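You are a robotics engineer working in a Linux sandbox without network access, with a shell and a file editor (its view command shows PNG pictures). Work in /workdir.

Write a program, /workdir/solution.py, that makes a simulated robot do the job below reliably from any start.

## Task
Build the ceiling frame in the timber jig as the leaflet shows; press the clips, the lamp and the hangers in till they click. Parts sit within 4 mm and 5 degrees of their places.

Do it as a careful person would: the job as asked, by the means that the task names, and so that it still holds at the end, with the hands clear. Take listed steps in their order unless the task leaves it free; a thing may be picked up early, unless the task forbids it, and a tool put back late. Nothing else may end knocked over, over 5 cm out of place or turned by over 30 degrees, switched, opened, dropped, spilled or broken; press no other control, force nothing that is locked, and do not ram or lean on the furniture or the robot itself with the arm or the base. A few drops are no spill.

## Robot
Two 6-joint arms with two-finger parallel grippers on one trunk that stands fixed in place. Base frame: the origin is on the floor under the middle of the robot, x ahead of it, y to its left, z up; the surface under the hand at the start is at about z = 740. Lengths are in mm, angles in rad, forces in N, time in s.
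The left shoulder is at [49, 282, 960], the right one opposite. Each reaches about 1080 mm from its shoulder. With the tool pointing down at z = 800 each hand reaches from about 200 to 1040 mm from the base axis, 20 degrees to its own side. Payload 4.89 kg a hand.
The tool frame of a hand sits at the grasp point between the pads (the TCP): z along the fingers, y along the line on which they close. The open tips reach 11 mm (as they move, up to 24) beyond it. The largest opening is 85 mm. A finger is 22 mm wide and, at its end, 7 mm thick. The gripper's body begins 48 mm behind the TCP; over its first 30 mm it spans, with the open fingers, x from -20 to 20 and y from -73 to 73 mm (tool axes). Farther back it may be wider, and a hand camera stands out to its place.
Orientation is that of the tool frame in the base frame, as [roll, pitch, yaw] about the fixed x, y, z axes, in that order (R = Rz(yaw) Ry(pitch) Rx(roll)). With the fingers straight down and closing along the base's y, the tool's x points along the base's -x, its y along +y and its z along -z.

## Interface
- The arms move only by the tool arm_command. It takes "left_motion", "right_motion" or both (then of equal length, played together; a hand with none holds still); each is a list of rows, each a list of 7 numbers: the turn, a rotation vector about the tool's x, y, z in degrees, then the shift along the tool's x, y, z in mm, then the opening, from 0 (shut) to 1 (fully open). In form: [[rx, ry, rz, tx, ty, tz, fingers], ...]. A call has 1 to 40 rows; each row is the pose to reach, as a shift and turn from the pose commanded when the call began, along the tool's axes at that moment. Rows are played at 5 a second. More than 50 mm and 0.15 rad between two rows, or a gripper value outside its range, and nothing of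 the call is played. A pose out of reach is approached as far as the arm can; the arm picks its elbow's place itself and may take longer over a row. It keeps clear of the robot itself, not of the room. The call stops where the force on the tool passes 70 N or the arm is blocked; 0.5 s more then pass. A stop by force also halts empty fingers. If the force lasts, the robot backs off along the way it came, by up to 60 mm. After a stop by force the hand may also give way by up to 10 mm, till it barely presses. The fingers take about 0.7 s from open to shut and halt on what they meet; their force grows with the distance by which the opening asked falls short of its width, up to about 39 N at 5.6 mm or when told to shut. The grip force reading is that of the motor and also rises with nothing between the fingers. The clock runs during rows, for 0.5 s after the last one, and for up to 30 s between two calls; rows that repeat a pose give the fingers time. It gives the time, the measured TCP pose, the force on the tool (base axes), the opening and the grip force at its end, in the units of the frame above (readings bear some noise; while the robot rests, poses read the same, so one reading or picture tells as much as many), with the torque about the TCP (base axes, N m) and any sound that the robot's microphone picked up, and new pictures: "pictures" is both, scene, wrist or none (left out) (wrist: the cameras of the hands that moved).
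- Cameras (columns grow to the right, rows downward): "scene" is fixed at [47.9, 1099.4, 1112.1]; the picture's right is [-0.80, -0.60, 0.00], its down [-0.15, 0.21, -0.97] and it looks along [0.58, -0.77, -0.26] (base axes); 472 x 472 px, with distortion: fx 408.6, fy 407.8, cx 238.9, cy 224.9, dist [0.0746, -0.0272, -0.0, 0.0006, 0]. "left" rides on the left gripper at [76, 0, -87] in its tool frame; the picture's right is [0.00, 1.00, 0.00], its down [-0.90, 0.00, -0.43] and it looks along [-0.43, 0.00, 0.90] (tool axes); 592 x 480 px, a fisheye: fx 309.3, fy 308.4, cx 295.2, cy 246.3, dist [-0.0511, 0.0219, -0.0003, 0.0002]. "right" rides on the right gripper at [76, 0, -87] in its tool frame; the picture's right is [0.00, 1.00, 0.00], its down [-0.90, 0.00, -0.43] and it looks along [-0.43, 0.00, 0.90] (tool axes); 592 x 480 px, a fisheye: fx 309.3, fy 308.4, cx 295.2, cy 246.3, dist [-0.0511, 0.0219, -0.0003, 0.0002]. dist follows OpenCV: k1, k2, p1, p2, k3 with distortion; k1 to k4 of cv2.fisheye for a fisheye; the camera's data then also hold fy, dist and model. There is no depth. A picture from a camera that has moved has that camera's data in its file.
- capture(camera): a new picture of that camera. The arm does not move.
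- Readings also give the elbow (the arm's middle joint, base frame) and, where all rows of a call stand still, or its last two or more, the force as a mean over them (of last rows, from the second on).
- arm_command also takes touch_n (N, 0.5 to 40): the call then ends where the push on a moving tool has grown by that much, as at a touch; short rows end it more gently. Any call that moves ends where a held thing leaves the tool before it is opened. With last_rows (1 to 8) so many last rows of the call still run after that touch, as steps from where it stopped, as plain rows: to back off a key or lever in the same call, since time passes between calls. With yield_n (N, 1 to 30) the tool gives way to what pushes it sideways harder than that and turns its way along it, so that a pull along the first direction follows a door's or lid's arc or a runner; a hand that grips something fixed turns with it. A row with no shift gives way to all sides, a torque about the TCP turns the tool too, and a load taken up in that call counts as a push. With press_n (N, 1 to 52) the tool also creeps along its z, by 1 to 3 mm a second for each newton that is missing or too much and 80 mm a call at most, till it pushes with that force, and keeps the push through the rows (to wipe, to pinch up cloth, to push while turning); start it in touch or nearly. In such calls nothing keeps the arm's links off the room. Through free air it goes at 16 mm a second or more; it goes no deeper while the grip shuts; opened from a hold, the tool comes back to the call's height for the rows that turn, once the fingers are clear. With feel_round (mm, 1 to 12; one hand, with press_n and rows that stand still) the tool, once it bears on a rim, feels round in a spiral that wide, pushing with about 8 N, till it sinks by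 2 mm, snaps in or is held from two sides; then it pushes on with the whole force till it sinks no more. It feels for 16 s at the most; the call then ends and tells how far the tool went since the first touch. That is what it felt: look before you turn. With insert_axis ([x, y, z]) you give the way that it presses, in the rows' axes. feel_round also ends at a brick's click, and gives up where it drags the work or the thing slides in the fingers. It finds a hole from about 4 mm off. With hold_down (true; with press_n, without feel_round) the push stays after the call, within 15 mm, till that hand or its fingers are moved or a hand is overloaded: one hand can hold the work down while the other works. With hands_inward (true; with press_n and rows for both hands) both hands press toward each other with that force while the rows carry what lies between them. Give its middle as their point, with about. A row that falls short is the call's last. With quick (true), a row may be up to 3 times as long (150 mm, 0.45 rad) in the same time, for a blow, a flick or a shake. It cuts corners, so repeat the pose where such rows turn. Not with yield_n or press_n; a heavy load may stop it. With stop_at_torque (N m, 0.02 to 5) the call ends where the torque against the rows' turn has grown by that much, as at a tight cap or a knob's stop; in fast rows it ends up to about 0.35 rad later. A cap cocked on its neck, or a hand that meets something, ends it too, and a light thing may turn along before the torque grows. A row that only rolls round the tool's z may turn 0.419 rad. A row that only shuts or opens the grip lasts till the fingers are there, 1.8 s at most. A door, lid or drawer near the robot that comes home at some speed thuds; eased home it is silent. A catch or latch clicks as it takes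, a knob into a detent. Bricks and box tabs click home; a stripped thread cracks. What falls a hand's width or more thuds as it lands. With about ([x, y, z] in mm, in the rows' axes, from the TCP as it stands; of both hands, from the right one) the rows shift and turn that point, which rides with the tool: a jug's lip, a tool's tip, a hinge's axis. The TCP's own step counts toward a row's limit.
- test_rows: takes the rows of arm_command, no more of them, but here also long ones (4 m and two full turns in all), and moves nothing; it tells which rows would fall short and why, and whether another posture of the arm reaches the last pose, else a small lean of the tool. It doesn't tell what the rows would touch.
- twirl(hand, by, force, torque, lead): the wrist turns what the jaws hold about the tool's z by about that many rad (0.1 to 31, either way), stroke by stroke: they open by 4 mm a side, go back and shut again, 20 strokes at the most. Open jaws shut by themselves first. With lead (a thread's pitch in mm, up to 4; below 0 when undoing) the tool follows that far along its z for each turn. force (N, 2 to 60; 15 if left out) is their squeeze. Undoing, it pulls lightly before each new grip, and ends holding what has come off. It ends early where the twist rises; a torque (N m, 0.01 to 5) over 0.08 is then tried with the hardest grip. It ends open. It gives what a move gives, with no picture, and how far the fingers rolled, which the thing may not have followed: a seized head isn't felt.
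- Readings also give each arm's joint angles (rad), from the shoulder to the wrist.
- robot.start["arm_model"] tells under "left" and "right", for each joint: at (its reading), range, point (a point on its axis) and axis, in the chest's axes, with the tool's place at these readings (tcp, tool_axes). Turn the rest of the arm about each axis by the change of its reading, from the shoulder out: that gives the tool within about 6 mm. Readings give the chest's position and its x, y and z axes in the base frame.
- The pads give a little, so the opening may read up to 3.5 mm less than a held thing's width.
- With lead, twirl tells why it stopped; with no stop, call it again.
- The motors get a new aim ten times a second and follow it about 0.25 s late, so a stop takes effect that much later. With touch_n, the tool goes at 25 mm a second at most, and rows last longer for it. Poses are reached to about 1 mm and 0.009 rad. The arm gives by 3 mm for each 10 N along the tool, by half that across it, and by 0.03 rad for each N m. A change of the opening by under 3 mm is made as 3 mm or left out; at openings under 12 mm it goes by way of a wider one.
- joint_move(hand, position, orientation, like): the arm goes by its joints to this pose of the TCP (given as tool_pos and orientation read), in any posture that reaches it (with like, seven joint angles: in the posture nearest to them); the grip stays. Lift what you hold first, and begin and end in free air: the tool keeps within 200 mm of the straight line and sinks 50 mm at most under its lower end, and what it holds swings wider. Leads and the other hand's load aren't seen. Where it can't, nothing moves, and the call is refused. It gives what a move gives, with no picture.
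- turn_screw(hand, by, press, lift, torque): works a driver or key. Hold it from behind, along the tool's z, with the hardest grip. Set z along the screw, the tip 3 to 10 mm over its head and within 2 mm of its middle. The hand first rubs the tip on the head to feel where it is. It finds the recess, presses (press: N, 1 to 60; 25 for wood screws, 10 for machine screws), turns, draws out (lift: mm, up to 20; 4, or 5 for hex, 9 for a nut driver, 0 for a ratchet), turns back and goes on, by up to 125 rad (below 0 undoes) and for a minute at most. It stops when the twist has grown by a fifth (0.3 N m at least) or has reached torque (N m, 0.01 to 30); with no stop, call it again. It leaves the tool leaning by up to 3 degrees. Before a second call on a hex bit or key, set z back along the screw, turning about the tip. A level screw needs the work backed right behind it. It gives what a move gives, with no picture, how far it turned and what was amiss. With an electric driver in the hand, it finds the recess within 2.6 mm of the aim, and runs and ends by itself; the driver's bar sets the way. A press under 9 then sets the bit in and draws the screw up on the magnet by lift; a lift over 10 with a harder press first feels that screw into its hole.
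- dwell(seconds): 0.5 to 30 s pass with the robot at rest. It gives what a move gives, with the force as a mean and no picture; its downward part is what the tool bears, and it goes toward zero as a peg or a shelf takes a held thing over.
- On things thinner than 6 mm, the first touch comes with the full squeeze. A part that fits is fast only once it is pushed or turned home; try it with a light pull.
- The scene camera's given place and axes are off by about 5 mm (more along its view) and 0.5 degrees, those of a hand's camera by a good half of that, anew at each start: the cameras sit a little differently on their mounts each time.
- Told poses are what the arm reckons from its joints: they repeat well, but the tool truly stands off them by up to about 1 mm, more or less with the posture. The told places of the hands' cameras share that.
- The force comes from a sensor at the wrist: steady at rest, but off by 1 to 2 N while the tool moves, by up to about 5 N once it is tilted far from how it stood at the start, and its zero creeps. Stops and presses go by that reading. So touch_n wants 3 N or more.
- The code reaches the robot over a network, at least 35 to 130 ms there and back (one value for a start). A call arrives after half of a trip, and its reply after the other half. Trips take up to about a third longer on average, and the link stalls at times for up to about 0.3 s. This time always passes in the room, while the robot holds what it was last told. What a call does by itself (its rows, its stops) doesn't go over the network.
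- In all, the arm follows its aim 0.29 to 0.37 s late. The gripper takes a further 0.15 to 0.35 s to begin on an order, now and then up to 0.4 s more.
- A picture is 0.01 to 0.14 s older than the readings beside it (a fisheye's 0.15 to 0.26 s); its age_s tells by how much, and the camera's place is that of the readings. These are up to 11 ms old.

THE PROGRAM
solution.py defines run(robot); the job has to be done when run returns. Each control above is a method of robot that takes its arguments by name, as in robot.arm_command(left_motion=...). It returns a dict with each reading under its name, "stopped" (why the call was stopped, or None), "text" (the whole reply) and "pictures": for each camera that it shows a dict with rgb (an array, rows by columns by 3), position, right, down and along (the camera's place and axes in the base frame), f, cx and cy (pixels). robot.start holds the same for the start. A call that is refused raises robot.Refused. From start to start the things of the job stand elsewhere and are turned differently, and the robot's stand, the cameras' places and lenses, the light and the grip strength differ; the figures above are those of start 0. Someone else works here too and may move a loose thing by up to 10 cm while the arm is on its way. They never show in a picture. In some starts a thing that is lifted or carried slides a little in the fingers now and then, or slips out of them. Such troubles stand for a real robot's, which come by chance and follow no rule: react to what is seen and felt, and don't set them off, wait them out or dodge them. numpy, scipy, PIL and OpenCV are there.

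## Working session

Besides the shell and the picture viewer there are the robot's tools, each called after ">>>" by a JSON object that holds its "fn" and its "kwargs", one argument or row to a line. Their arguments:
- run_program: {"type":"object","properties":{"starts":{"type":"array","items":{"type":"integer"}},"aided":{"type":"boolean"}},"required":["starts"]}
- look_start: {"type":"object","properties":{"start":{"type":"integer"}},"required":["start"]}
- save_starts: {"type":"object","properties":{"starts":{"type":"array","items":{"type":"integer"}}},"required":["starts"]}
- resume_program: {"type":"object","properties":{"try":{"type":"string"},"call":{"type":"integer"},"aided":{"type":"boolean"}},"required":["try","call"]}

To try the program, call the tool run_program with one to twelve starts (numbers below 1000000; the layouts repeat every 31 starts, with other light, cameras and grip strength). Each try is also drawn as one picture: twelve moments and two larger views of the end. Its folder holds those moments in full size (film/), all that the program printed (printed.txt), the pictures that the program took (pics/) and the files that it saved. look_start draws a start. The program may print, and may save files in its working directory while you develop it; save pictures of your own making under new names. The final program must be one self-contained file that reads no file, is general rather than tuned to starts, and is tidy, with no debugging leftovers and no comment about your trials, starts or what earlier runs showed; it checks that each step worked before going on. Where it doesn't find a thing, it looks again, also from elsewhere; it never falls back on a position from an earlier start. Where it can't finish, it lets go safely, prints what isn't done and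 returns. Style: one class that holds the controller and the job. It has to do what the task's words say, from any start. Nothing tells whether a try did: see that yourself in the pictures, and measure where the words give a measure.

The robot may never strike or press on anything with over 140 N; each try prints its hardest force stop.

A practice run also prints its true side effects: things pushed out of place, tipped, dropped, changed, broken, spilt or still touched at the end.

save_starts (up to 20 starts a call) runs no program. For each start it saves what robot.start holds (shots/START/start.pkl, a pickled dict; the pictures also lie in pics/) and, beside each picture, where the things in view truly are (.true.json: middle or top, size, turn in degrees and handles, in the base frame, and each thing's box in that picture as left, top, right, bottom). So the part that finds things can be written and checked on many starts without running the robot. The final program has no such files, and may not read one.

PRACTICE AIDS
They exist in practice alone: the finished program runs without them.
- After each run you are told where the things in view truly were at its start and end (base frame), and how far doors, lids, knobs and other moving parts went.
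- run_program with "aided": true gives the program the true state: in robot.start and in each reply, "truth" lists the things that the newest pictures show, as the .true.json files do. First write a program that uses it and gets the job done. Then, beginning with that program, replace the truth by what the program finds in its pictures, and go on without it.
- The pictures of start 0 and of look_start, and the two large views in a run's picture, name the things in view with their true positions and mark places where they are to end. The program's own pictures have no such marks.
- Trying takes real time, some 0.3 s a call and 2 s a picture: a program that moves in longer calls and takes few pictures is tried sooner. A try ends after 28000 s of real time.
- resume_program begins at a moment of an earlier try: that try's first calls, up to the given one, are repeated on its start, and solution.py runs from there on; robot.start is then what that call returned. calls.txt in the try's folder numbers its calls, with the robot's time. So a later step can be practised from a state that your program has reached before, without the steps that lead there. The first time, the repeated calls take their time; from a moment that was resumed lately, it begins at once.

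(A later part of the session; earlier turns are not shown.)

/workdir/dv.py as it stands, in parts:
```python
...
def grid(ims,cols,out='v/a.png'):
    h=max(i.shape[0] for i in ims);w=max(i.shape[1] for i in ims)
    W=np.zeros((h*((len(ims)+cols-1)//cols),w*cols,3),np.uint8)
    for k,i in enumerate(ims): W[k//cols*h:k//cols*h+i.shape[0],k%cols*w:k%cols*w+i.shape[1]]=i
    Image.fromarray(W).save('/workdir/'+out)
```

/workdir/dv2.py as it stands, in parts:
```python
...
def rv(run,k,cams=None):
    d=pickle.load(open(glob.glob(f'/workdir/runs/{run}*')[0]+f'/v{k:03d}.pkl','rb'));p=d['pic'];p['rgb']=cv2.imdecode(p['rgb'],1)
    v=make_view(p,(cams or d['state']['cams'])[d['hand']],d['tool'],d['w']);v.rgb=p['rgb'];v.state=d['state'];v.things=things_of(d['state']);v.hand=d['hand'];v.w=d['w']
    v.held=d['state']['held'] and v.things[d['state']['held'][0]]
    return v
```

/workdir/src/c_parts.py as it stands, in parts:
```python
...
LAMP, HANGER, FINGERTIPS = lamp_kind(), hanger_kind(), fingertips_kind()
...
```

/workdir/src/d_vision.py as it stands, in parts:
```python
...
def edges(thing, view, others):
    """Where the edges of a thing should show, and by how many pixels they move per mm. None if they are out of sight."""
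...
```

```bash
cd /workdir; cat lg.py; ls runs; python lg.py 012_start3 255 290; cat dv2.py sh.py
```

```text
import sys,re,glob
f=glob.glob(f'/workdir/runs/{sys.argv[1]}*/log.txt')[0];a,b=int(sys.argv[2]),int(sys.argv[3]);n=0;brief=len(sys.argv)>4
for l in open(f):
    m=re.match(r'\s+#(\d+)',l)
    if m: n=int(m[1])
    if a<=n<=b and not(brief and m and 'pic' not in l and 'row' not in l and 'heard' not in l):
        l=re.sub(r'\s+',' ',l).replace("{'touch_n': ",'T').replace('}','').replace('[ ','[').replace(' ]',']').replace('-0. ','0 ').replace('0. ','0 ').replace(' (left hand)','').replace(' (right hand)','').replace("{'heard': ",'')
        print(l.strip()[:170])
003_start10
004_start0
005_start0
006_start0
007_start0
007_start12
007_start16
007_start17
007_start19
007_start2
007_start23
007_start24
007_start26
007_start27
007_start5
007_start8
008_start12
009_start12
010_start12
011_start0
011_start1
011_start2
011_start5
012_start3
012_start4
#255 t433 r 1 [862.9 -258.9 774.5] F [0.4 -0.1 0.4] w 54.0
#256 t434 r 2 [862.7 -258.9 823.9] F [-0.1 -0.2 -0.9] w 54.0
#257 pic 58
fit lamp b [0 1. 0 -0.7 -0.4 -0.1] e0.76 c0.32 sh0.68
#258 t439 r 17 [736.8 98.8 868.3] F [-0.2 -0.1 -0.5] w 54.0
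#259 pic 59
fit lamp b [-0.2 0.2 0.4 0.1 -0.3 0.] e0.75 c0.41 sh0.69
fit jig [-2.2 0.2 0.8 0 0.1 -0.2] e0.87 c0.74 sh0.85
#260 t440 r 1 [735. 98.2 858.7] F [-0.1 -0.3 -0.6] w 54.0
#261 t441 r 3 T6 [735.3 98.2 847.3] F [-0.1 0 -0.1] w 54.0
#262 t446 r 16 T6 [734.5 98.9 804.5] F [-0.2 -0.4 0.3] w 54.0 row 16: touch
* touch [-0.4 0.5 -1.]
#263 t447 r 1 [734.4 99. 804.5] F [-0.4 -0.3 0.2] w 64.4
#264 t448 r 2 [734. 98.8 859.8] F [-0.1 -0.6 0.] w 64.4
#265 t449 r 2 [734. 98.8 859.6] F [-0.1 -0.3 -0.4] w 64.4
#266 pic 60
fit jig [-2.5 0.3 0.5 0 0.1 -0.2] e0.77 c0.77 sh0.85
fit lamp b [0.5 0.6 0 0 0 -0.3] e0.78 c0.44 sh0.96
* seated [0.5 0.6 0 0 0 -0.3] 0.78
== spot lamp [0 0.] direct right cost 6.4 from [915.6 -373. 766.5] to [736.8 99.4 760.] tilt 23,60
#267 t456 r 23 [923.1 -398.3 835.5] F [0.5 -0.3 0.] w 68.3
#268 pic 61
fit spot l [-2.4 0.9 0 0 0 -2.] e0.67 c0.60 sh1.00
#269 t457 r 1 [922.8 -395.7 826.6] F [0.5 -0.4 0.2] w 68.3
#270 t459 r 5 T6 [922.6 -396.2 781.1] F [0.3 -0.5 0.4] w 68.3
#271 t462 r 1 [922.7 -396.1 781.1] F [0.5 -0.4 0.5] w 44.0
#272 t463 r 2 [922.6 -396.1 831.] F [0.9 0 -1.3] w 44.0
#273 pic 62
fit spot l [-2.9 1.7 1.2 0.7 -0.9 0.4] e0.57 c0.75 sh0.63
fit spot l [-0.2 0.1 0.5 -0.1 -0.3 0.5] e0.61 c0.73 sh0.63
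fit spot l [-12.3 0.2 0.3 1.3 -0.5 0.1] e0.66 c0.73 sh0.64
fit spot l [11.7 -1.1 0 -0.1 0.3 -1.9] e0.57 c0.78 sh0.66
fit spot l [-0.1 -0.2 -11.8 -0.7 -0.1 0.] e0.60 c0.75 sh0.64
fit spot l [-1. -0.1 2.4 0.7 13.8 -0.2] e0.54 c0.62 sh0.58
fit spot l [2.8 0.1 -6.8 -0.3 -7.1 -0.5] e0.69 c0.86 sh0.70
fit spot l [-0.7 -0.1 6.4 -0.6 18. -2.6] e0.46 c0.57 sh0.56
fit spot l [-1.9 0.2 -7.4 0.5 4.2 1.2] e0.37 c0.54 sh0.66
#274 t470 r 31 [729.8 101.4 893.6] F [-0.6 0.7 0.7] w 44.0
#275 pic 63
fit spot l [4.7 1.3 -3.1 -0.3 -8.7 2.2] e0.64 c0.54 sh0.57
fit spot l [0.7 0.4 -0.8 -0.5 1.7 1.1] e0.66 c0.43 sh0.60
fit spot l [-10.9 0.3 -0.9 0 2.2 0.4] e0.67 c0.46 sh0.58
fit spot l [12.1 0.1 -0.4 -0.4 0.8 -0.5] e0.62 c0.44 sh0.57
fit spot l [0.2 0.3 -12. -0.8 -0.1 1.5] e0.62 c0.52 sh0.56
fit spot l [-0.1 0.2 0 1. 18. 0.5] e0.60 c0.60 sh0.56
fit spot l [2.4 -0.1 -6.3 -1.3 1.5 -1.] e0.76 c1.00 sh0.64
fit spot l [1.4 -0.1 -2.8 0.6 5. 1.5] e0.40 c0.69 sh0.45
fit spot l [5.2 -0.2 -2.7 -1. 7.5 -2.] e0.43 c0.86 sh0.61
#276 t472 r 4 [734.4 101.8 883.2] F [-0.6 1.1 0.7] w 44.0
#277 pic 64
fit spot l [0.3 0.3 -0.1 -0.3 -0.3 1.1] e0.56 c0.91 sh0.62
fit spot l [-0.4 0.2 0.2 -0.1 -0.6 -0.8] e0.59 c0.84 sh0.61
fit spot l [-12. 0.3 0 0.1 0.2 -0.4] e0.64 c0.91 sh0.64
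fit spot l [11.9 -0.5 2.7 0.2 6.4 -3.] e0.38 c0.87 sh0.55
fit spot l [-5.5 0.4 -4.4 0.3 -10.6 1.] e0.59 c0.87 sh0.67
fit spot l [-10 -0.1 9.5 0.1 4.9 -0.5] e0.66 c0.83 sh0.66
fit spot l [1.1 0.5 1.6 0.5 -12.5 -2.3] e0.55 c0.83 sh0.61
fit spot l [-1.9 0.4 3. 0.2 16.6 0.8] e0.56 c0.42 sh0.55
fit spot l [2.5 0 -3.9 0.4 -11.9 -0.4] e0.30 c0.73 sh0.44
!! spot lamp: no room for the hand with this hold; looking again
!! Stopped: no free way. Not done: spot lamp, ceiling hanger, ceiling hanger
#278 t482 r 35 [399.2 -618.9 1059.6] F [0.2 0.1 -1.3] w 44.0
import glob,pickle,sys,re,ast,time
for f in sorted(glob.glob('/workdir/src/[a-e]_*.py')): exec(compile(open(f).read(),f,'exec'))
from dv import grid,mkview
from t7 import TR,SV,LEAF,survey
np.set_printoptions(precision=2,suppress=True,linewidth=220)
def views_of(s):
    S=pickle.load(open(f'/workdir/runs/007_start{s}/survey.pkl','rb'))
    cams={d['hand']:Record(mount=np.zeros(6),cast=colour_cast(d['pic']['rgb'])) for d in S[:2]}
    V=[]
    for d in S: v=make_view(d['pic'],cams[d['hand']],d['tool'],d['w']);v.rgb=d['pic']['rgb'];V.append(v)
    return V,cams
def draw(v,things,scale=1,others=None,size=None,gam=.8):
    im=cv2.resize((255*np.clip((v.tone/255.)**2,0,1)**gam).astype(np.uint8),None,fx=scale,fy=scale,interpolation=cv2.INTER_CUBIC);c=None
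    for t in things:
        e=edges(t,v,things if others is None else others)
        if e:
            uv=(e.pixels+.5)*scale-.5
            if c is None: c=((uv.min(0)+uv.max(0))/2).astype(int)
            for u in uv: cv2.circle(im,tuple(np.round(u*16).astype(int).tolist()),10 if scale<1.5 else 16,(255,0,0),-1,cv2.LINE_AA,4)
    if size:
        c=(np.array(im.shape[1::-1])//2 if c is None else c)+size;im=np.pad(im,((size,size),(size,size),(0,0)));im=im[c[1]-size//2:c[1]+size//2,c[0]-size//2:c[0]+size//2]
    return np.rot90(im,2).copy()
PAL=np.array([(255,220,0),(0,60,255),(0,255,0),(110,130,150),(145,125,105),(255,0,255),(150,80,0),(0,90,60),(30,0,0),(0,0,0)])
def shades(v): return np.rot90(np.clip(v.shades@PAL*(.3+.7*v.free[...,None]),0,255).astype(np.uint8),2)
def tool_of(p):
    z=np.array([-.43,0,.9]);z=unit(z);M=shift(76,0,-87);M[:3,:3]=np.array([[0,1,0],np.cross(z,[0,1,0]),z]).T
    return mkview(p).told@inverse(M)
KINDS={k.name:k for k in (JIG,LEAFLET,LONG,BLUE,CLIP,BRACKET,LAMP,HANGER)}
def things_of(st): return [Record(kind=KINDS[n],pose=p,place=pl) for n,p,pl in st['things']]
def rv(run,k,cams=None):
    d=pickle.load(open(glob.glob(f'/workdir/runs/{run}*')[0]+f'/v{k:03d}.pkl','rb'));p=d['pic'];p['rgb']=cv2.imdecode(p['rgb'],1)
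    v=make_view(p,(cams or d['state']['cams'])[d['hand']],d['tool'],d['w']);v.rgb=p['rgb'];v.state=d['state'];v.things=things_of(d['state']);v.hand=d['hand'];v.w=d['w']
    v.held=d['state']['held'] and v.things[d['state']['held'][0]]
    return v
from dv2 import *
run=sys.argv[1];ims=[]
for k in sys.argv[3:]:
    v=rv(run,int(k.rstrip('n')));im=draw(v,[] if k[-1]=='n' else [t for t in v.things if t.kind is not LEAFLET],float(sys.argv[2]),gam=.7);cv2.putText(im,k,(5,25),0,.8,(255,255,0),2);ims.append(im)
grid(ims,min(len(ims),3 if float(sys.argv[2])<1.2 else 2))
```

```bash
cd /workdir; python lg.py 012_start3 0 255 b | cut -c1-170 | head -230
```

```text
#4 pic 0
#6 pic 1
#8 pic 2
#10 pic 3
#13 pic 4
#15 pic 5
#17 pic 6
#19 pic 7
fit finger [-0.6 2.9 -0.7 0 0 -0.] e0.78 c0.78 sh1.00
fit finger [0 0 0 0 0 -0.] e0.79 c0.77 sh1.00
fit finger [-2.5 -5.6 4.2 0 0 0.] e0.70 c0.74 sh1.00
fit finger [0 0 -0.1 0 0 0.] e0.69 c0.75 sh1.00
survey 8 [('jig', [737.0, 99.0, 766.0]), ('leaf', [1060.0, 22.0, 873.0]), ('blue', [676.0, -117.0, 754.0]), ('blue', [690.0, 507.0, 753.0]), ('long', [693.0, 310.0, 753.0
mount left [0.42 -2.9 0.53 -0.08 0.17 0.1]
mount right [2. 5.5 -4.38 -0.08 0.14 -0.24]
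jig [736.8 99.4 766.] 0.76
leaflet [1059.6 21.7 872.5] 0.48
blue-ended channel [676.5 -116.5 753.5] 0.81
blue-ended channel [690.2 508.4 753.5] 0.71
long channel [692.3 310.6 753.5] 0.73
long channel [699.4 406.1 753.5] 0.7
cross clip [755.4 -240 759.9] 0.81
cross clip [742.7 -356.4 759.9] 0.78
cross clip [589.4 -257. 759.9] 0.73
cross clip [582.1 -359.5 759.9] 0.72
lamp bracket [864.4 -259.8 752.7] 0.7
ceiling hanger [742.5 630 756.] 0.8
ceiling hanger [889.7 -87.7 756.] 0.75
spot lamp [915.6 -373. 766.5] 0.57
== long channel [70 0.] direct left cost 3.0 from [699.4 406.1 753.5] to [806.8 99.3 752.] tilt 0,0
#22 pic 8
fit long c [0.6 0 0 0 0 -0.] e1.00 c1.02 sh0.89
#27 pic 9
fit long c [-1.5 0 -0.7 0.6 -0.1 -0.1] e0.77 c0.91 sh0.43
#29 pic 10
fit long c [1.1 -2.4 0.3 -1. 0.1 0.] e0.69 c0.90 sh0.44
fit long c [-0.7 0 0.2 -0.3 -0.1 -0.] e0.69 c0.92 sh0.45
fit long c [-0.4 0 0 0.5 0 -0.] e0.62 c0.91 sh0.46
fit long c [-7.6 -0.3 0.2 1.4 -0.1 -0.] e0.68 c0.93 sh0.45
fit long c [0.1 -0.3 -11.5 -1.5 0 0.] e0.71 c0.92 sh0.44
fit long c [-7.2 0.6 2.5 -0.7 12.1 1.7] e0.64 c0.91 sh0.45
fit long c [-8.3 -0.1 0.2 -0.2 -17.9 0.1] e0.66 c0.90 sh0.44
fit long c [3.1 0.4 -5.9 0 7.7 1.2] e0.31 c0.86 sh0.47
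fit long c [2.3 -0.1 -4.4 -0.2 -19.8 -1.1] e0.23 c0.70 sh0.54
fit jig [0.4 0.7 0.2 0.1 0 0.1] e0.88 c0.88 sh0.25
#32 t78 l 8 T6 [805.4 100.9 782.3] F [-0.2 1. 0.5] w 59.9 row 7: touch
* touch [0.6 0.9 6.1]
#33 t79 l 4 T13 [805.4 101.8 780.9] F [-0.7 0.5 -0.7] w 59.9 row 4: touch
* touch [0.6 1.8 4.7]
#36 pic 11
fit long c [0.1 -0.1 -0.4 0.6 2. -0.1] e0.70 c0.90 sh0.45
fit jig [0.4 0.6 0.1 0.1 0 0.1] e0.87 c0.88 sh0.23
#39 t87 l 8 T6 [805. 100.6 781.3] F [0.5 1.2 0.7] w 59.9 row 7: touch
* touch [0.2 0.9 5.5]
#40 t88 l 4 T13 [804.9 100.2 780.9] F [-0.3 1. 0.8] w 59.9 row 4: touch
* touch [0.1 0.5 5.1]
#43 pic 12
fit long c [-5.8 0 -0.1 0.6 2.3 -0.] e0.75 c0.86 sh0.46
fit jig [0.5 0.4 0 0.1 0.1 0.1] e0.83 c0.89 sh0.22
#46 t96 l 8 T6 [807.3 93.1 787.3] F [-0.4 0 -1.3] w 59.9 row 5: touch
* touch [0.3 -0.2 12.2]
#47 t98 l 6 T13 [806.8 93.2 781.9] F [-1.1 0.2 1.4] w 59.9 row 6: touch
* touch [-0.2 -0.1 6.8]
#50 pic 13
fit long c [-1.2 0.1 0.2 -0.1 2.4 -0.2] e0.75 c0.86 sh0.47
fit jig [0.6 0.4 -0.2 0.1 0.1 0.1] e0.83 c0.89 sh0.21
#53 t105 l 8 T6 [803.6 91.5 781.9] F [-0.7 0.7 2.4] w 59.9 row 7: touch
* touch [0.4 -0.3 7.]
#54 t107 l 5 T13 [803.6 91.3 781.5] F [0.2 1. 1.6] w 59.9 row 5: touch
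* touch [0.4 -0.5 6.6]
#57 pic 14
fit long c [5.4 -0.3 -1.3 1.3 2.5 -0.2] e0.75 c0.88 sh0.48
fit jig [0.6 0.5 0.2 0.2 0 0.1] e0.86 c0.88 sh0.20
#60 t115 l 8 T6 [805.5 99.5 775.8] F [-0.2 1.1 -1.2] w 59.9 row 8: touch
* touch [0.4 0.5 1.]
#64 pic 15
fit jig [0.6 0.4 0.2 0.2 0.1 0.1] e0.76 c0.64 sh0.49
fit long c [-0.5 -0.4 0 0 0 0.] e0.98 c0.98 sh0.90
* seated [-0.5 -0.4 0 0 0 0.] 0.98
== long channel [-70 0.] direct left cost 3.3 from [692.3 310.6 753.5] to [666.8 99.6 752.] tilt 0,0
#66 pic 16
fit long c [-0.2 0 0 0 0 -0.1] e1.00 c1.01 sh0.88
#71 pic 17
fit long c [3.9 0.3 -0.5 0.8 -0.1 -0.1] e0.74 c0.95 sh0.42
#73 pic 18
fit long c [1.3 -2.4 0 -2. 0.1 0.1] e0.73 c0.93 sh0.44
fit jig [0.7 0.2 0.3 0 0 0.1] e0.85 c0.78 sh0.53
#76 t141 l 8 T6 [665.3 104.7 784.4] F [-0.5 0.4 -1.9] w 59.9 row 6: touch
* touch [0.1 -0.4 8.2]
#77 t143 l 5 T13 [665.6 103.7 779.7] F [-0.1 -3.6 -2.9] w 59.9 row 5: touch
* touch [0.4 -1.4 3.5]
#80 pic 19
fit long c [1.4 0.3 0 0 -0.6 -0.1] e0.70 c0.90 sh0.45
fit long c [0.2 0 0 -0.1 0 0.] e0.71 c0.90 sh0.45
fit long c [0.3 0.1 0.1 -0.2 0 0.] e0.68 c0.90 sh0.44
fit long c [0.9 0 -0.1 -0.4 0 0.] e0.73 c0.90 sh0.44
fit long c [-2.7 0 -12. -0.4 0.1 0.] e0.71 c0.90 sh0.44
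fit long c [0.7 1.6 -5.5 1.2 8.2 -2.8] e0.49 c0.85 sh0.39
fit long c [-0.5 0 0.1 -0.4 -17.9 0.1] e0.70 c0.90 sh0.45
fit long c [5.3 1.4 -3.6 -0.5 7.4 1.] e0.27 c0.87 sh0.49
fit long c [-4. 0.8 -1.7 0.3 -18.5 0.3] e0.21 c0.69 sh0.55
#82 pic 20
fit long c [0.5 -0.2 0.2 0 -0.2 -0.] e0.75 c0.90 sh0.44
fit jig [0.7 0.2 0.3 0 0 0.1] e0.85 c0.77 sh0.58
#85 t153 l 8 T6 [664.9 96.2 783.2] F [-0.2 0.3 1.8] w 59.9 row 7: touch
* touch [-0.3 0.2 6.8]
#86 t154 l 4 T13 [665.1 96. 782.7] F [-0.1 0.8 -0.2] w 59.9 row 4: touch
* touch [-0.1 0 6.3]
#89 pic 21
fit long c [-3. -0.3 -0.4 -0.3 2.4 -0.1] e0.73 c0.90 sh0.45
fit jig [0.7 0.2 0.2 0 0 0.1] e0.86 c0.78 sh0.57
#92 t162 l 8 T6 [666.9 92.3 787.2] F [-1.3 0.2 -1.1] w 59.9 row 5: touch
* touch [-0.1 -0.3 11.4]
#93 t164 l 6 T13 [666.7 92.2 782.7] F [-1.8 0.3 1.3] w 59.9 row 6: touch
* touch [-0.3 -0.4 6.9]
#96 pic 22
fit long c [-1.2 0 -0.3 0.5 2.2 -0.1] e0.68 c0.86 sh0.46
fit long c [1. 0 -0.1 -0.2 0 -0.] e0.68 c0.87 sh0.45
fit long c [1.7 0 -0.9 -0.1 0 -0.] e0.66 c0.86 sh0.46
fit long c [2.4 0 0.7 -0.3 -0.1 0.] e0.67 c0.87 sh0.45
fit long c [-2.7 0 -11.7 -0.3 0.1 -0.] e0.66 c0.86 sh0.46
fit long c [-0.1 1.8 -5.8 1.2 9.3 -2.7] e0.51 c0.78 sh0.39
fit long c [7.1 0 -0.5 0.3 -17.8 -0.1] e0.69 c0.85 sh0.46
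fit long c [4.2 1.1 -8.8 -0.5 12.6 2.4] e0.30 c0.79 sh0.41
fit long c [-5.2 0 -3.8 -0.5 -20.3 1.3] e0.20 c0.69 sh0.56
fit jig [0.9 0.1 0 0 0 0.1] e0.84 c0.77 sh0.55
#99 t172 l 8 T6 [663.5 91.9 782.7] F [1. 0.2 1.] w 59.9 row 7: touch
* touch [0.3 0 7.4]
#100 t173 l 5 T13 [663.7 91.9 782.3] F [0.5 -0.1 1.3] w 59.9 row 4: touch
* touch [0.5 0 7.]
#103 pic 23
fit long c [-0.5 0 -0.3 0.2 2.4 0.1] e0.69 c0.89 sh0.46
fit long c [0.6 0 0 -0.1 0 -0.] e0.70 c0.89 sh0.46
fit long c [0.1 0 -1.4 0.1 -0.1 -0.] e0.69 c0.89 sh0.46
fit long c [-0.7 0 1.4 -0.3 0 0.] e0.68 c0.89 sh0.46
fit long c [-4.5 0.7 -9.2 -0.6 -3.2 1.1] e0.59 c0.87 sh0.47
fit long c [7.4 1.4 -5.2 1.1 9.5 -2.8] e0.55 c0.80 sh0.39
fit long c [-5.7 0.1 0.6 -0.6 -17.8 0.1] e0.70 c0.88 sh0.46
fit long c [2. 0.4 -5. 0.2 7.5 0.7] e0.25 c0.83 sh0.44
fit long c [-4.5 0.1 -5.8 0 -2.1 -0.1] e0.07 c0.80 sh0.57
fit jig [0.7 0.3 0.1 0 0 0.1] e0.85 c0.80 sh0.53
#106 t181 l 8 T6 [664.7 94.2 782.3] F [-0.4 0 -0.7] w 59.9 row 6: touch
* touch [-0.4 0.3 7.2]
#107 t183 l 5 T13 [665. 94. 782.1] F [0.2 0 0.5] w 59.9 row 5: touch
* touch [-0.1 0.1 7.]
#110 pic 24
fit long c [-0.5 0.1 -0.4 -0.1 2.3 0.] e0.69 c0.87 sh0.47
fit long c [-0.9 0 0.2 0.2 0.1 -0.] e0.68 c0.88 sh0.47
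fit long c [-0.2 0 -1.7 0.2 0.1 -0.] e0.71 c0.88 sh0.47
fit long c [1.6 -0.1 1.6 0.4 0.1 -0.1] e0.71 c0.88 sh0.47
fit long c [-3.6 0.8 -9. -1. -3. 1.2] e0.56 c0.85 sh0.47
fit long c [7.6 1. 1.3 -0.6 10.6 2.6] e0.51 c0.85 sh0.45
fit long c [0.5 0.1 -0.1 -0.6 -17.6 0.2] e0.63 c0.86 sh0.47
fit long c [0.2 0.5 0.1 0.4 7. 0.2] e0.23 c0.85 sh0.47
fit long c [-5.5 0.2 -3.3 -0.8 -2.8 -3.5] e0.12 c0.83 sh0.59
#112 pic 25
fit long c [0.3 0 0 0 0 -0.] e0.69 c0.88 sh0.47
fit long c [0.5 0 -0.1 0.1 0 -0.] e0.70 c0.88 sh0.47
fit long c [-2.5 0 -1.5 0.1 0 -0.] e0.70 c0.88 sh0.47
fit long c [2.4 0 1.4 -0.3 0 0.1] e0.68 c0.88 sh0.47
fit long c [-3.1 0.7 -9.2 -0.6 -2.9 1.1] e0.58 c0.85 sh0.48
fit long c [-4.2 1.1 -2.9 0.8 10.6 -2.7] e0.50 c0.84 sh0.41
fit long c [0.6 -0.1 -0.1 0.9 -17.8 -0.3] e0.75 c0.88 sh0.48
fit long c [0.1 0.3 0.1 0 5.4 0.4] e0.21 c0.86 sh0.45
fit long c [-5.2 -0.7 -5. 0.3 -5.8 3.8] e0.15 c0.84 sh0.61
!! long channel: no room for the hand with this hold; looking again
#115 t198 l 7 T4 [674.1 313.8 762.9] F [-0.7 0.7 1.3] w 59.9 row 7: touch
#119 pic 26
#121 pic 27
relocated [675.9 314.2 753.5] [0 0 1.]
== long channel [-70 0.] direct left cost 3.0 from [675.9 314.2 753.5] to [666.8 99.6 752.] tilt 0,0
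#123 pic 28
fit long c [0.6 -0.4 0 0 0 -0.] e1.00 c1.01 sh0.88
#128 pic 29
fit long c [-5.1 0.6 -0.2 0.5 -0.1 -0.] e0.71 c0.96 sh0.43
#130 pic 30
fit long c [-1.1 -2.5 0 0.3 -0.1 -0.1] e0.66 c0.93 sh0.46
fit long c [-1.8 0 0.2 0.3 -0.1 0.] e0.67 c0.94 sh0.44
fit long c [-0.6 0 0.3 0.6 -0.1 0.] e0.68 c0.94 sh0.44
fit long c [-1.2 0 0 0 0 -0.] e0.66 c0.93 sh0.46
fit long c [4.3 0.1 -11.8 0.2 -0.1 0.] e0.68 c0.94 sh0.45
fit long c [-1. 1.6 -5.1 1. 10 -2.3] e0.56 c0.89 sh0.39
fit long c [-9.9 0.2 0 -1.5 -18. 0.3] e0.66 c0.93 sh0.45
fit long c [3.1 1.1 -6.6 0.3 5.7 1.3] e0.31 c0.88 sh0.45
fit long c [-3.9 -0.5 -1.6 1.8 -20 3.3] e0.22 c0.78 sh0.54
#132 pic 31
fit long c [-0.8 0.2 0.4 0.2 0.1 0.] e0.71 c0.95 sh0.46
fit jig [0.5 0 0.1 0.1 0 0.2] e0.84 c0.77 sh0.51
#135 t230 l 8 T6 [666.2 103.1 776.6] F [0.1 0 1.4] w 59.9 row 8: touch
* touch [0.6 -0.7 0.]
#139 pic 32
fit jig [0.5 0 0.3 0.1 0 0.1] e0.76 c0.69 sh0.61
fit long c [0.9 -0.2 0 0 0 -0.] e0.99 c1.01 sh0.87
* seated [0.9 -0.2 0 0 0 -0.] 0.99
== blue-ended channel [0 75.] direct left cost 2.0 from [690.2 508.4 753.5] to [737. 174.4 779.] tilt 0,0
#141 pic 33
fit blue-e [0.7 -0.3 0 0 0 -0.1] e0.97 c1.01 sh1.00
#146 pic 34
fit blue-e [-0.1 -0.5 -0.7 0.4 -0.1 -0.] e0.72 c0.96 sh0.51
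#148 pic 35
fit blue-e [0 0.2 -0.1 0.1 0.1 0.] e0.75 c0.94 sh0.50
fit jig [-0.4 0.7 0.5 0 -0.1 0.2] e0.93 c0.78 sh0.56
#151 t256 l 8 T6 [737.2 174.4 803.] F [-0.8 -0.6 0.1] w 59.9 row 8: touch
* touch [0.9 -0.7 0.5]
#155 pic 36
fit jig [-0.5 0.7 -0.1 0 -0.1 0.1] e0.75 c0.71 sh0.98
fit blue-e [-0.8 0.6 0 0 0 -0.] e0.93 c1.00 sh0.99
* seated [-0.8 0.6 0 0 0 -0.] 0.93
== blue-ended channel [0 -75.] direct right cost 2.9 from [676.5 -116.5 753.5] to [736.6 24.4 779.] tilt 0,0
#158 pic 37
fit blue-e [-0.1 -0.7 0 0 0 0.] e0.96 c1.00 sh0.91
#163 pic 38
fit blue-e [-0.1 0.1 -0.8 -0.4 0.2 0.] e0.79 c0.89 sh0.45
#165 pic 39
fit blue-e [-0.1 0.2 0.3 0.4 0 -0.1] e0.77 c0.91 sh0.46
fit jig [-0.4 0.2 0.7 0 0.1 -0.1] e0.87 c0.81 sh0.54
#168 t284 r 8 T6 [736.7 24.6 802.6] F [-0.5 -0.5 0.4] w 59.9 row 8: touch
* touch [0.2 0.1 -0.2]
#172 pic 40
fit jig [-0.4 -0.1 0.4 0 0.1 -0.1] e0.68 c0.71 sh0.66
fit blue-e [-0.1 -0.1 0 0 0 0.2] e0.92 c1.00 sh0.90
* seated [-0.1 -0.1 0 0 0 0.2] 0.92
== cross clip [70 75.] direct left cost 2.4 from [589.4 -257. 759.9] to [807. 174.3 767.8] tilt 0,0
#175 pic 41
fit cross [2.8 1.1 0 0 0 0.6] e0.96 c0.70 sh1.00
#180 pic 42
fit cross [0.1 2.3 -0.5 -0.4 0.4 -0.1] e0.69 c0.74 sh0.73
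fit cross [0 0.1 0 0.1 -0.1 -0.2] e0.72 c0.75 sh0.73
fit cross [-12.1 0.1 0 0.1 -0.1 -0.2] e0.70 c0.74 sh0.73
fit cross [11.2 -0.2 -6.9 1.4 12.5 1.5] e0.48 c0.82 sh0.63
```

```bash
cd /workdir; export OMP_NUM_THREADS=1 OPENBLAS_NUM_THREADS=1; python sh.py 012_start3 1.0 8 9n 10n 17n 62n 63n
```

```text
(no output)
```

View /workdir/v/a.png

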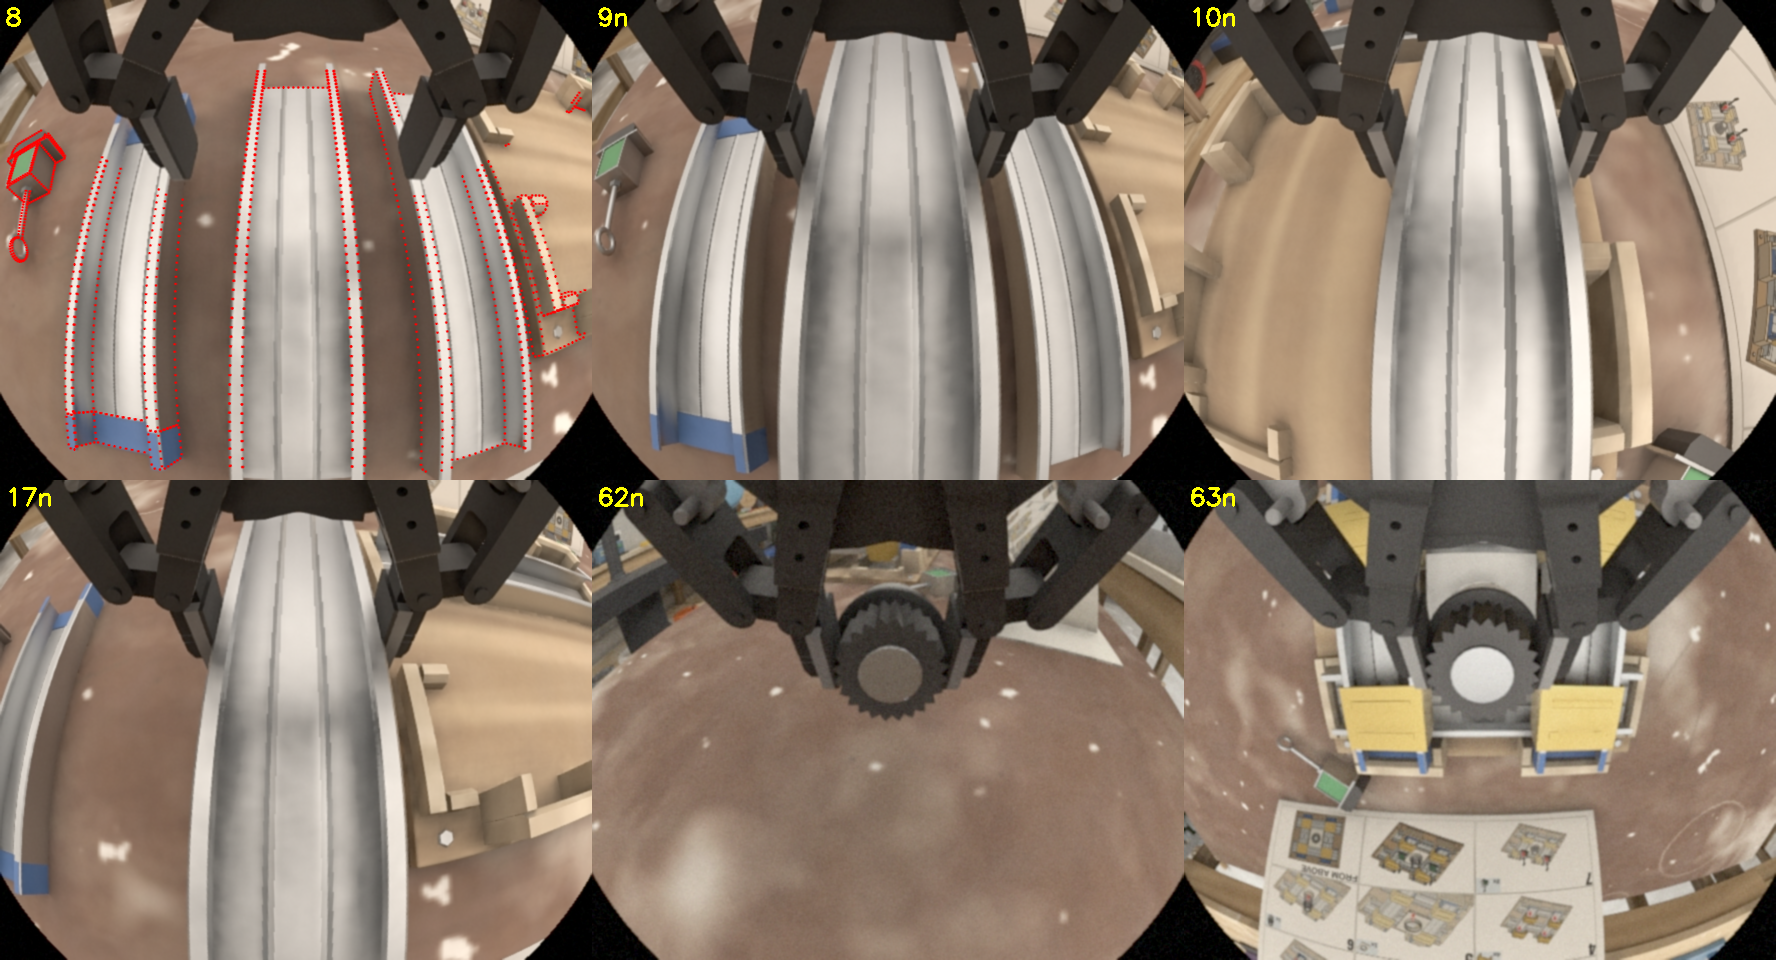

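```bash
cd /workdir; python lg.py 012_start4 20 400 | grep -v "^fit\|^\*\| pic " | cut -c1-150 | head -120; ls runs/012_start4 | head -30; cat runs/012_start4/printed.txt | tail -20
```

```text
#20 t44 r 13 [400.8 -621. 1059.8] F [0.7 0.1 0.2] w 85.1
survey 8 [('jig', [835.0, 101.0, 766.0]), ('leaf', [1159.0, 163.0, 873.0]), ('blue', [757.0, -141.0, 754.0]), ('blue', [753.0, 611.0, 754.0]), ('long'
mount left [-2.33 3.59 4.63 0.11 0.33 -0.22]
mount right [-1.9 1.96 -4.01 -0.05 0.26 -0.03]
jig [835.2 100.8 766.] 0.76
leaflet [1158.6 163. 872.5] 0.64
blue-ended channel [757.6 -140 753.5] 0.78
blue-ended channel [753.5 612.4 753.5] 0.72
long channel [820.2 425.9 753.5] 0.68
long channel [797.8 321.7 753.5] 0.64
cross clip [760 -419.5 759.8] 0.78
cross clip [849.8 -278.4 759.8] 0.74
cross clip [702.8 -252. 759.8] 0.71
cross clip [1011.8 -308.6 759.8] 0.71
lamp bracket [970.4 -168.9 752.7] 0.63
ceiling hanger [1047.7 537.9 756.] 0.69
ceiling hanger [961.1 -425.7 756.] 0.69
spot lamp [661.9 -371.9 766.5] 0.61
== long channel [70 0.] direct left cost 2.7 from [820.2 425.9 753.5] to [905.2 101. 752.] tilt 0,0
#21 t62 l 14 [820.2 426.7 818.7] F [0.4 -0.1 -0.1] w 85.1
#23 t63 l 1 [822.4 425.1 809.] F [0 -0.3 0.6] w 85.1
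#24 t66 l 5 T6 [822.2 426. 763.9] F [-0.1 -0.6 0.6] w 85.1
#25 t68 l 1 [822.3 425.9 764.2] F [0.3 -0.9 0.2] w 59.9
#26 t69 l 2 [822. 425.9 813.9] F [-0.3 -0.3 -1.5] w 59.9
#28 t75 l 23 [904.3 94.9 812.8] F [0 -0.5 -1.3] w 59.9
#30 t77 l 1 [904.6 92.5 804.9] F [0.5 -0.3 -1.2] w 59.9
#31 t78 l 3 T6 [905.6 93. 793.1] F [0.3 0 -1.5] w 59.9
#32 t80 l 8 T6 [906.3 92.4 783.6] F [-0.2 -0.7 0.] w 59.9 row 7: touch
#33 t82 l 5 T13 [905.8 92.3 783.1] F [-0.2 0 1.4] w 59.9 row 5: touch
#34 t83 l 4 [904.5 92.7 800.] F [0.1 -0.7 -1.6] w 59.9
#35 t85 l 3 [904.8 91.4 812.8] F [0.1 -0.5 -1.5] w 59.9
!! long channel: no free way; looking again
#37 t92 l 24 [801.3 426.7 813.5] F [0.4 -0.5 -1.6] w 59.9
#38 t93 l 2 [802.5 426.2 781.3] F [1. -1. -1.8] w 59.9
#39 t95 l 7 T4 [802.6 427. 764.8] F [0.8 -0.4 1.2] w 59.9 row 7: touch
#40 t97 l 1 [802.5 426.8 764.8] F [-0.1 -0.5 0.8] w 70.3
#41 t98 l 2 [802. 424. 819.3] F [0.1 -0.6 -0.2] w 70.3
#42 t100 l 8 [822. 426. 930.] F [0.6 -0.5 -0.2] w 85.1
#44 t104 l 12 [823.1 426. 930.3] F [0 -0.2 0.4] w 85.1
relocated [802. 426.6 753.5] [0 0 1.]
== long channel [70 0.] direct left cost 3.0 from [797.8 321.7 753.5] to [905.2 101. 752.] tilt 0,0
#46 t108 l 8 [797.8 322.2 818.8] F [0.5 -0.3 0.2] w 85.1
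#48 t110 l 1 [799.9 320.8 808.5] F [0.4 -0.7 0.7] w 85.1
#49 t112 l 5 T6 [799.7 320.5 764.6] F [0.1 -0.4 0.3] w 85.1
#50 t115 l 1 [799.6 320.7 764.8] F [-0.4 0.3 1.4] w 59.9
#51 t116 l 2 [799.8 321. 815.1] F [0.1 -0.6 -0.6] w 49.2 row 2: the held thing left the tool
!! long channel: the lift was stopped; looking again
#52 t118 l 3 [799.8 321. 814.7] F [0 -0.2 0.] w 0.0
#53 t119 l 1 [799.9 321. 814.7] F [0.1 -0.4 -0.2] w 10.0
#54 t120 l 2 [799.6 321. 854.3] F [0.6 -0.5 -0.7] w 10.0
#55 t123 l 8 [799.8 321.1 930.5] F [0.6 -0.3 0.] w 85.1
#57 t126 l 12 [799.8 321. 930.4] F [0.2 0.1 -0.2] w 85.1
relocated [797.4 316.9 753.5] [0 0 1.]
== long channel [70 0.] direct left cost 3.1 from [802. 426.6 753.5] to [905.2 101. 752.] tilt 0,0
#59 t131 l 9 [801. 427.2 818.6] F [0.1 -0.7 0.1] w 85.1
#61 t133 l 1 [804.1 426.7 809.3] F [0.3 -0.4 0.2] w 85.1
#62 t135 l 5 T6 [803.8 427.8 764.3] F [-0.1 -0.4 0.3] w 85.1
#63 t137 l 1 [803.8 427.8 764.7] F [0.8 -0.7 0.] w 59.9
#64 t138 l 2 [803.6 427.7 814.5] F [0.3 0.2 -1.5] w 59.9
#66 t144 l 23 [905.9 97. 813.4] F [0 -0.7 -1.6] w 59.9
#68 t146 l 1 [904.7 97.3 809.7] F [0.3 0.5 -1.5] w 59.9
#69 t147 l 3 T6 [905. 97.4 798.7] F [0.4 -0.2 -1.8] w 59.9
#70 t149 l 8 T6 [906.2 97.2 788.6] F [-1.5 0.9 1.6] w 59.9 row 7: touch
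#71 t151 l 4 T13 [905.8 97.2 788.3] F [0.1 -0.2 0.3] w 59.9 row 4: touch
#72 t152 l 4 [904.6 97.4 805.1] F [0.2 -0.4 -2.1] w 59.9
#73 t154 l 3 [904.9 95.4 818.8] F [0 -0.3 -2.2] w 59.9
!! long channel: no room for the hand with this hold; looking again
#75 t161 l 24 [800.5 427.9 816.1] F [0.5 -0.8 -1.2] w 59.9
#76 t162 l 2 [799.7 427.1 786.5] F [-0.1 -0.9 0.9] w 49.2 row 2: the held thing left the tool
#77 t163 l 7 T4 [799.6 426.9 786.4] F [0.3 -0.4 -0.5] w 5.9 row 3: touch
#78 t165 l 1 [799.5 426.9 786.4] F [0.2 -0.2 0.1] w 15.9
#79 t166 l 2 [800.1 424.2 826.3] F [-0.1 -0.3 -0.1] w 15.9
#80 t168 l 8 [804.1 426.6 929.7] F [0.2 -0.7 -0.2] w 85.1
#82 t172 l 12 [804.2 426.5 930.1] F [0.5 -0.3 -0.2] w 85.1
relocated [801. 455.4 753.5] [0 0 1.]
== long channel [70 0.] direct left cost 3.6 from [797.4 316.9 753.5] to [905.2 101. 752.] tilt 0,0
#84 t177 l 8 [796.8 316.5 823.] F [0.1 -0.2 0.1] w 85.1
#86 t178 l 1 [799.3 316.9 812.9] F [0.2 -0.6 -0.2] w 85.1
#87 t181 l 5 T6 [798.8 316.3 768.7] F [0.7 -0.2 0.4] w 85.1
#88 t183 l 1 [799. 316.3 768.9] F [0.5 -0.7 -0.2] w 59.9
#89 t184 l 2 [798.5 316.5 818.3] F [0 -0.8 -1.5] w 59.9
#91 t189 l 16 [904.8 98.4 816.8] F [0.4 -0.1 -1.2] w 59.9
#93 t190 l 1 [904.6 99.4 809.2] F [0.2 -0.6 -1.7] w 59.9
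#94 t192 l 3 T6 [905.3 98.2 797.9] F [0.5 -0.2 -1.1] w 59.9
#95 t194 l 8 T6 [905. 99.2 780.9] F [0.8 -0.4 0.6] w 59.9 row 8: touch
#96 t196 l 1 [905. 99.2 780.9] F [0.5 -0.3 0.4] w 70.3
#97 t197 l 2 [903.9 98.6 835.7] F [-0.4 -0.3 0.] w 70.3
#98 t198 l 2 [903.7 98.6 835.9] F [0 -0.5 -0.2] w 70.3
== long channel [-70 0.] direct left cost 3.5 from [801. 455.4 753.5] to [765.2 100.6 752.] tilt 0,0
#100 t202 l 14 [816.5 455.4 818.4] F [-0.2 -0.9 0.2] w 84.4
#102 t204 l 1 [817.9 455. 808.4] F [0.4 -0.2 0.6] w 84.4
#103 t206 l 5 T6 [817.7 454.8 764.6] F [0.3 -0.4 0.3] w 84.4
#104 t208 l 1 [817.7 454.7 764.7] F [0.9 -0.2 0.8] w 59.9
#105 t210 l 2 [817.8 454.7 814.3] F [0.6 -0.7 -1.8] w 59.9
#107 t215 l 24 [768.7 148.4 840.] F [-0.2 -0.4 -0.2] w 14.8 row 20: the held thing left the tool
!! long channel: the part slipped out of the fingers; looking again
#108 t217 l 1 [768.6 148.6 840.] F [0.3 -0.3 0.] w 24.8
#109 t218 l 2 [769.4 148.6 879.8] F [0.2 0.1 -0.1] w 24.8
#110 t223 l 22 [765.9 124.3 929.6] F [0.5 -0.3 -0.7] w 85.1
#112 t227 l 12 [765.8 124.3 930.3] F [0.3 -0.4 0.2] w 85.1
#114 t232 l 16 [399.7 620 1059.5] F [0.6 -0.6 0.5] w 85.1
#115 t235 l 11 [519.5 250 1058.4] F [0.5 -0.5 0.2] w 85.1
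#117 t238 l 9 [561.1 560 1060.4] F [0.2 -0.2 -0.1] w 85.1
#119 t242 l 13 [790.8 560.5 1059.1] F [0.2 -0.1 0.4] w 85.1
#121 t249 l 30 [788. 230.8 1060.3] F [0.2 -0.6 -0.2] w 85.1
#123 t256 l 27 [401. 619.5 1060.9] F [0.3 -0.9 0.1] w 85.1
#124 t258 r 8 [519.9 -379.8 1059.7] F [0.7 -0.9 -0.6] w 85.1
#126 t261 r 9 [560.8 -79.9 1060.] F [0 -0.3 0.] w 85.1
#128 t265 r 13 [790 -101.3 1060.1] F [-0.1 0.1 -0.3] w 85.1
#130 t272 r 28 [790.7 -380.6 1059.1] F [0 -0.2 -0.4] w 85.1
#132 t276 r 13 [400 -619.3 1060.6] F [0.6 0.2 -0.4] w 85.1
survey 8 [('jig', [835.0, 101.0, 766.0]), ('leaf', [1159.0, 163.0, 873.0]), ('blue', [754.0, 612.0, 754.0]), ('blue', [757.0, -140.0, 754.0]), ('cros'
relocated [765.8 124.4 830.4] [0 0 1.]
== long channel [-70 0.] None
#133 t290 l 11 [519.5 250.1 1061.1] F [0.5 -0.1 -0.2] w 85.1
#135 t293 l 9 [560.7 560.3 1060.4] F [0.4 -0.9 0.] w 85.1
#137 t296 l 13 [790.6 559.4 1060.5] F [-0.1 -0.5 -0.3] w 85.1
#139 t304 l 30 [789.1 229.9 1060.8] F [0.3 -0.1 -0.1] w 85.1
#141 t310 l 27 [401.2 620.6 1058.9] F [0.3 -0.8 0.] w 85.1
#142 t313 r 8 [519.7 -380.7 1060.9] F [-0.8 -0.7 -1.] w 85.1
calls.txt
film
film.png
log.txt
pics
printed.txt
solution.py
state020.pkl
state045.pkl
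state058.pkl
state083.pkl
state099.pkl
state132.pkl
state150.pkl
v000.pkl
v001.pkl
v002.pkl
v003.pkl
v004.pkl
v005.pkl
v006.pkl
v007.pkl
v008.pkl
v009.pkl
v010.pkl
v011.pkl
v012.pkl
v013.pkl
v014.pkl
v015.pkl
#36 long channel: no free way; looking again
#51 long channel: the lift was stopped; looking again
#74 long channel: no room for the hand with this hold; looking again
#107 long channel: the part slipped out of the fingers; looking again
#150 Stopped: a long channel could not be seated. Not done: long channel, blue-ended channel, blue-ended channel, cross clip, cross clip, cross clip, cross clip, lamp bracket, spot lamp, ceiling hanger, ceiling hanger
```

```bash
cd /workdir; export OMP_NUM_THREADS=1 OPENBLAS_NUM_THREADS=1; grep -n "== spot" -A14 runs/008_start12/log.txt | grep "pic\|==" ; cat > t26.py <<'E'
from dv2 import *
ims=[]
for run,k in [('012_start3',61),('012_start3',62),('012_start3',63)]:
    v=rv(run,k);t=[t for t in v.things if t.kind is LAMP]
    e=edges(t[0],v,[]);c=e.pixels.mean(0).astype(int)
    im=v.rgb[max(c[1]-110,0):c[1]+110,c[0]-110:c[0]+110];im=cv2.resize((255*(im/255.)**.55).astype(np.uint8),(660,660),interpolation=cv2.INTER_CUBIC);ims.append(np.rot90(im,2).copy())
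grid(ims,3)
E
python t26.py; ls runs/008_start12 | head -5; ls runs/008_start12/pics | wc -l
```

```text
252:== spot lamp [0. 0.] direct right cost 5.0 from [ 947.2 -362.5  766.2] to [735.4  49.3 759.8] tilt 38,45
254-  #156 pic 35
261-  #162 pic 36
calls.txt
film
film.png
log.txt
pics
102
```

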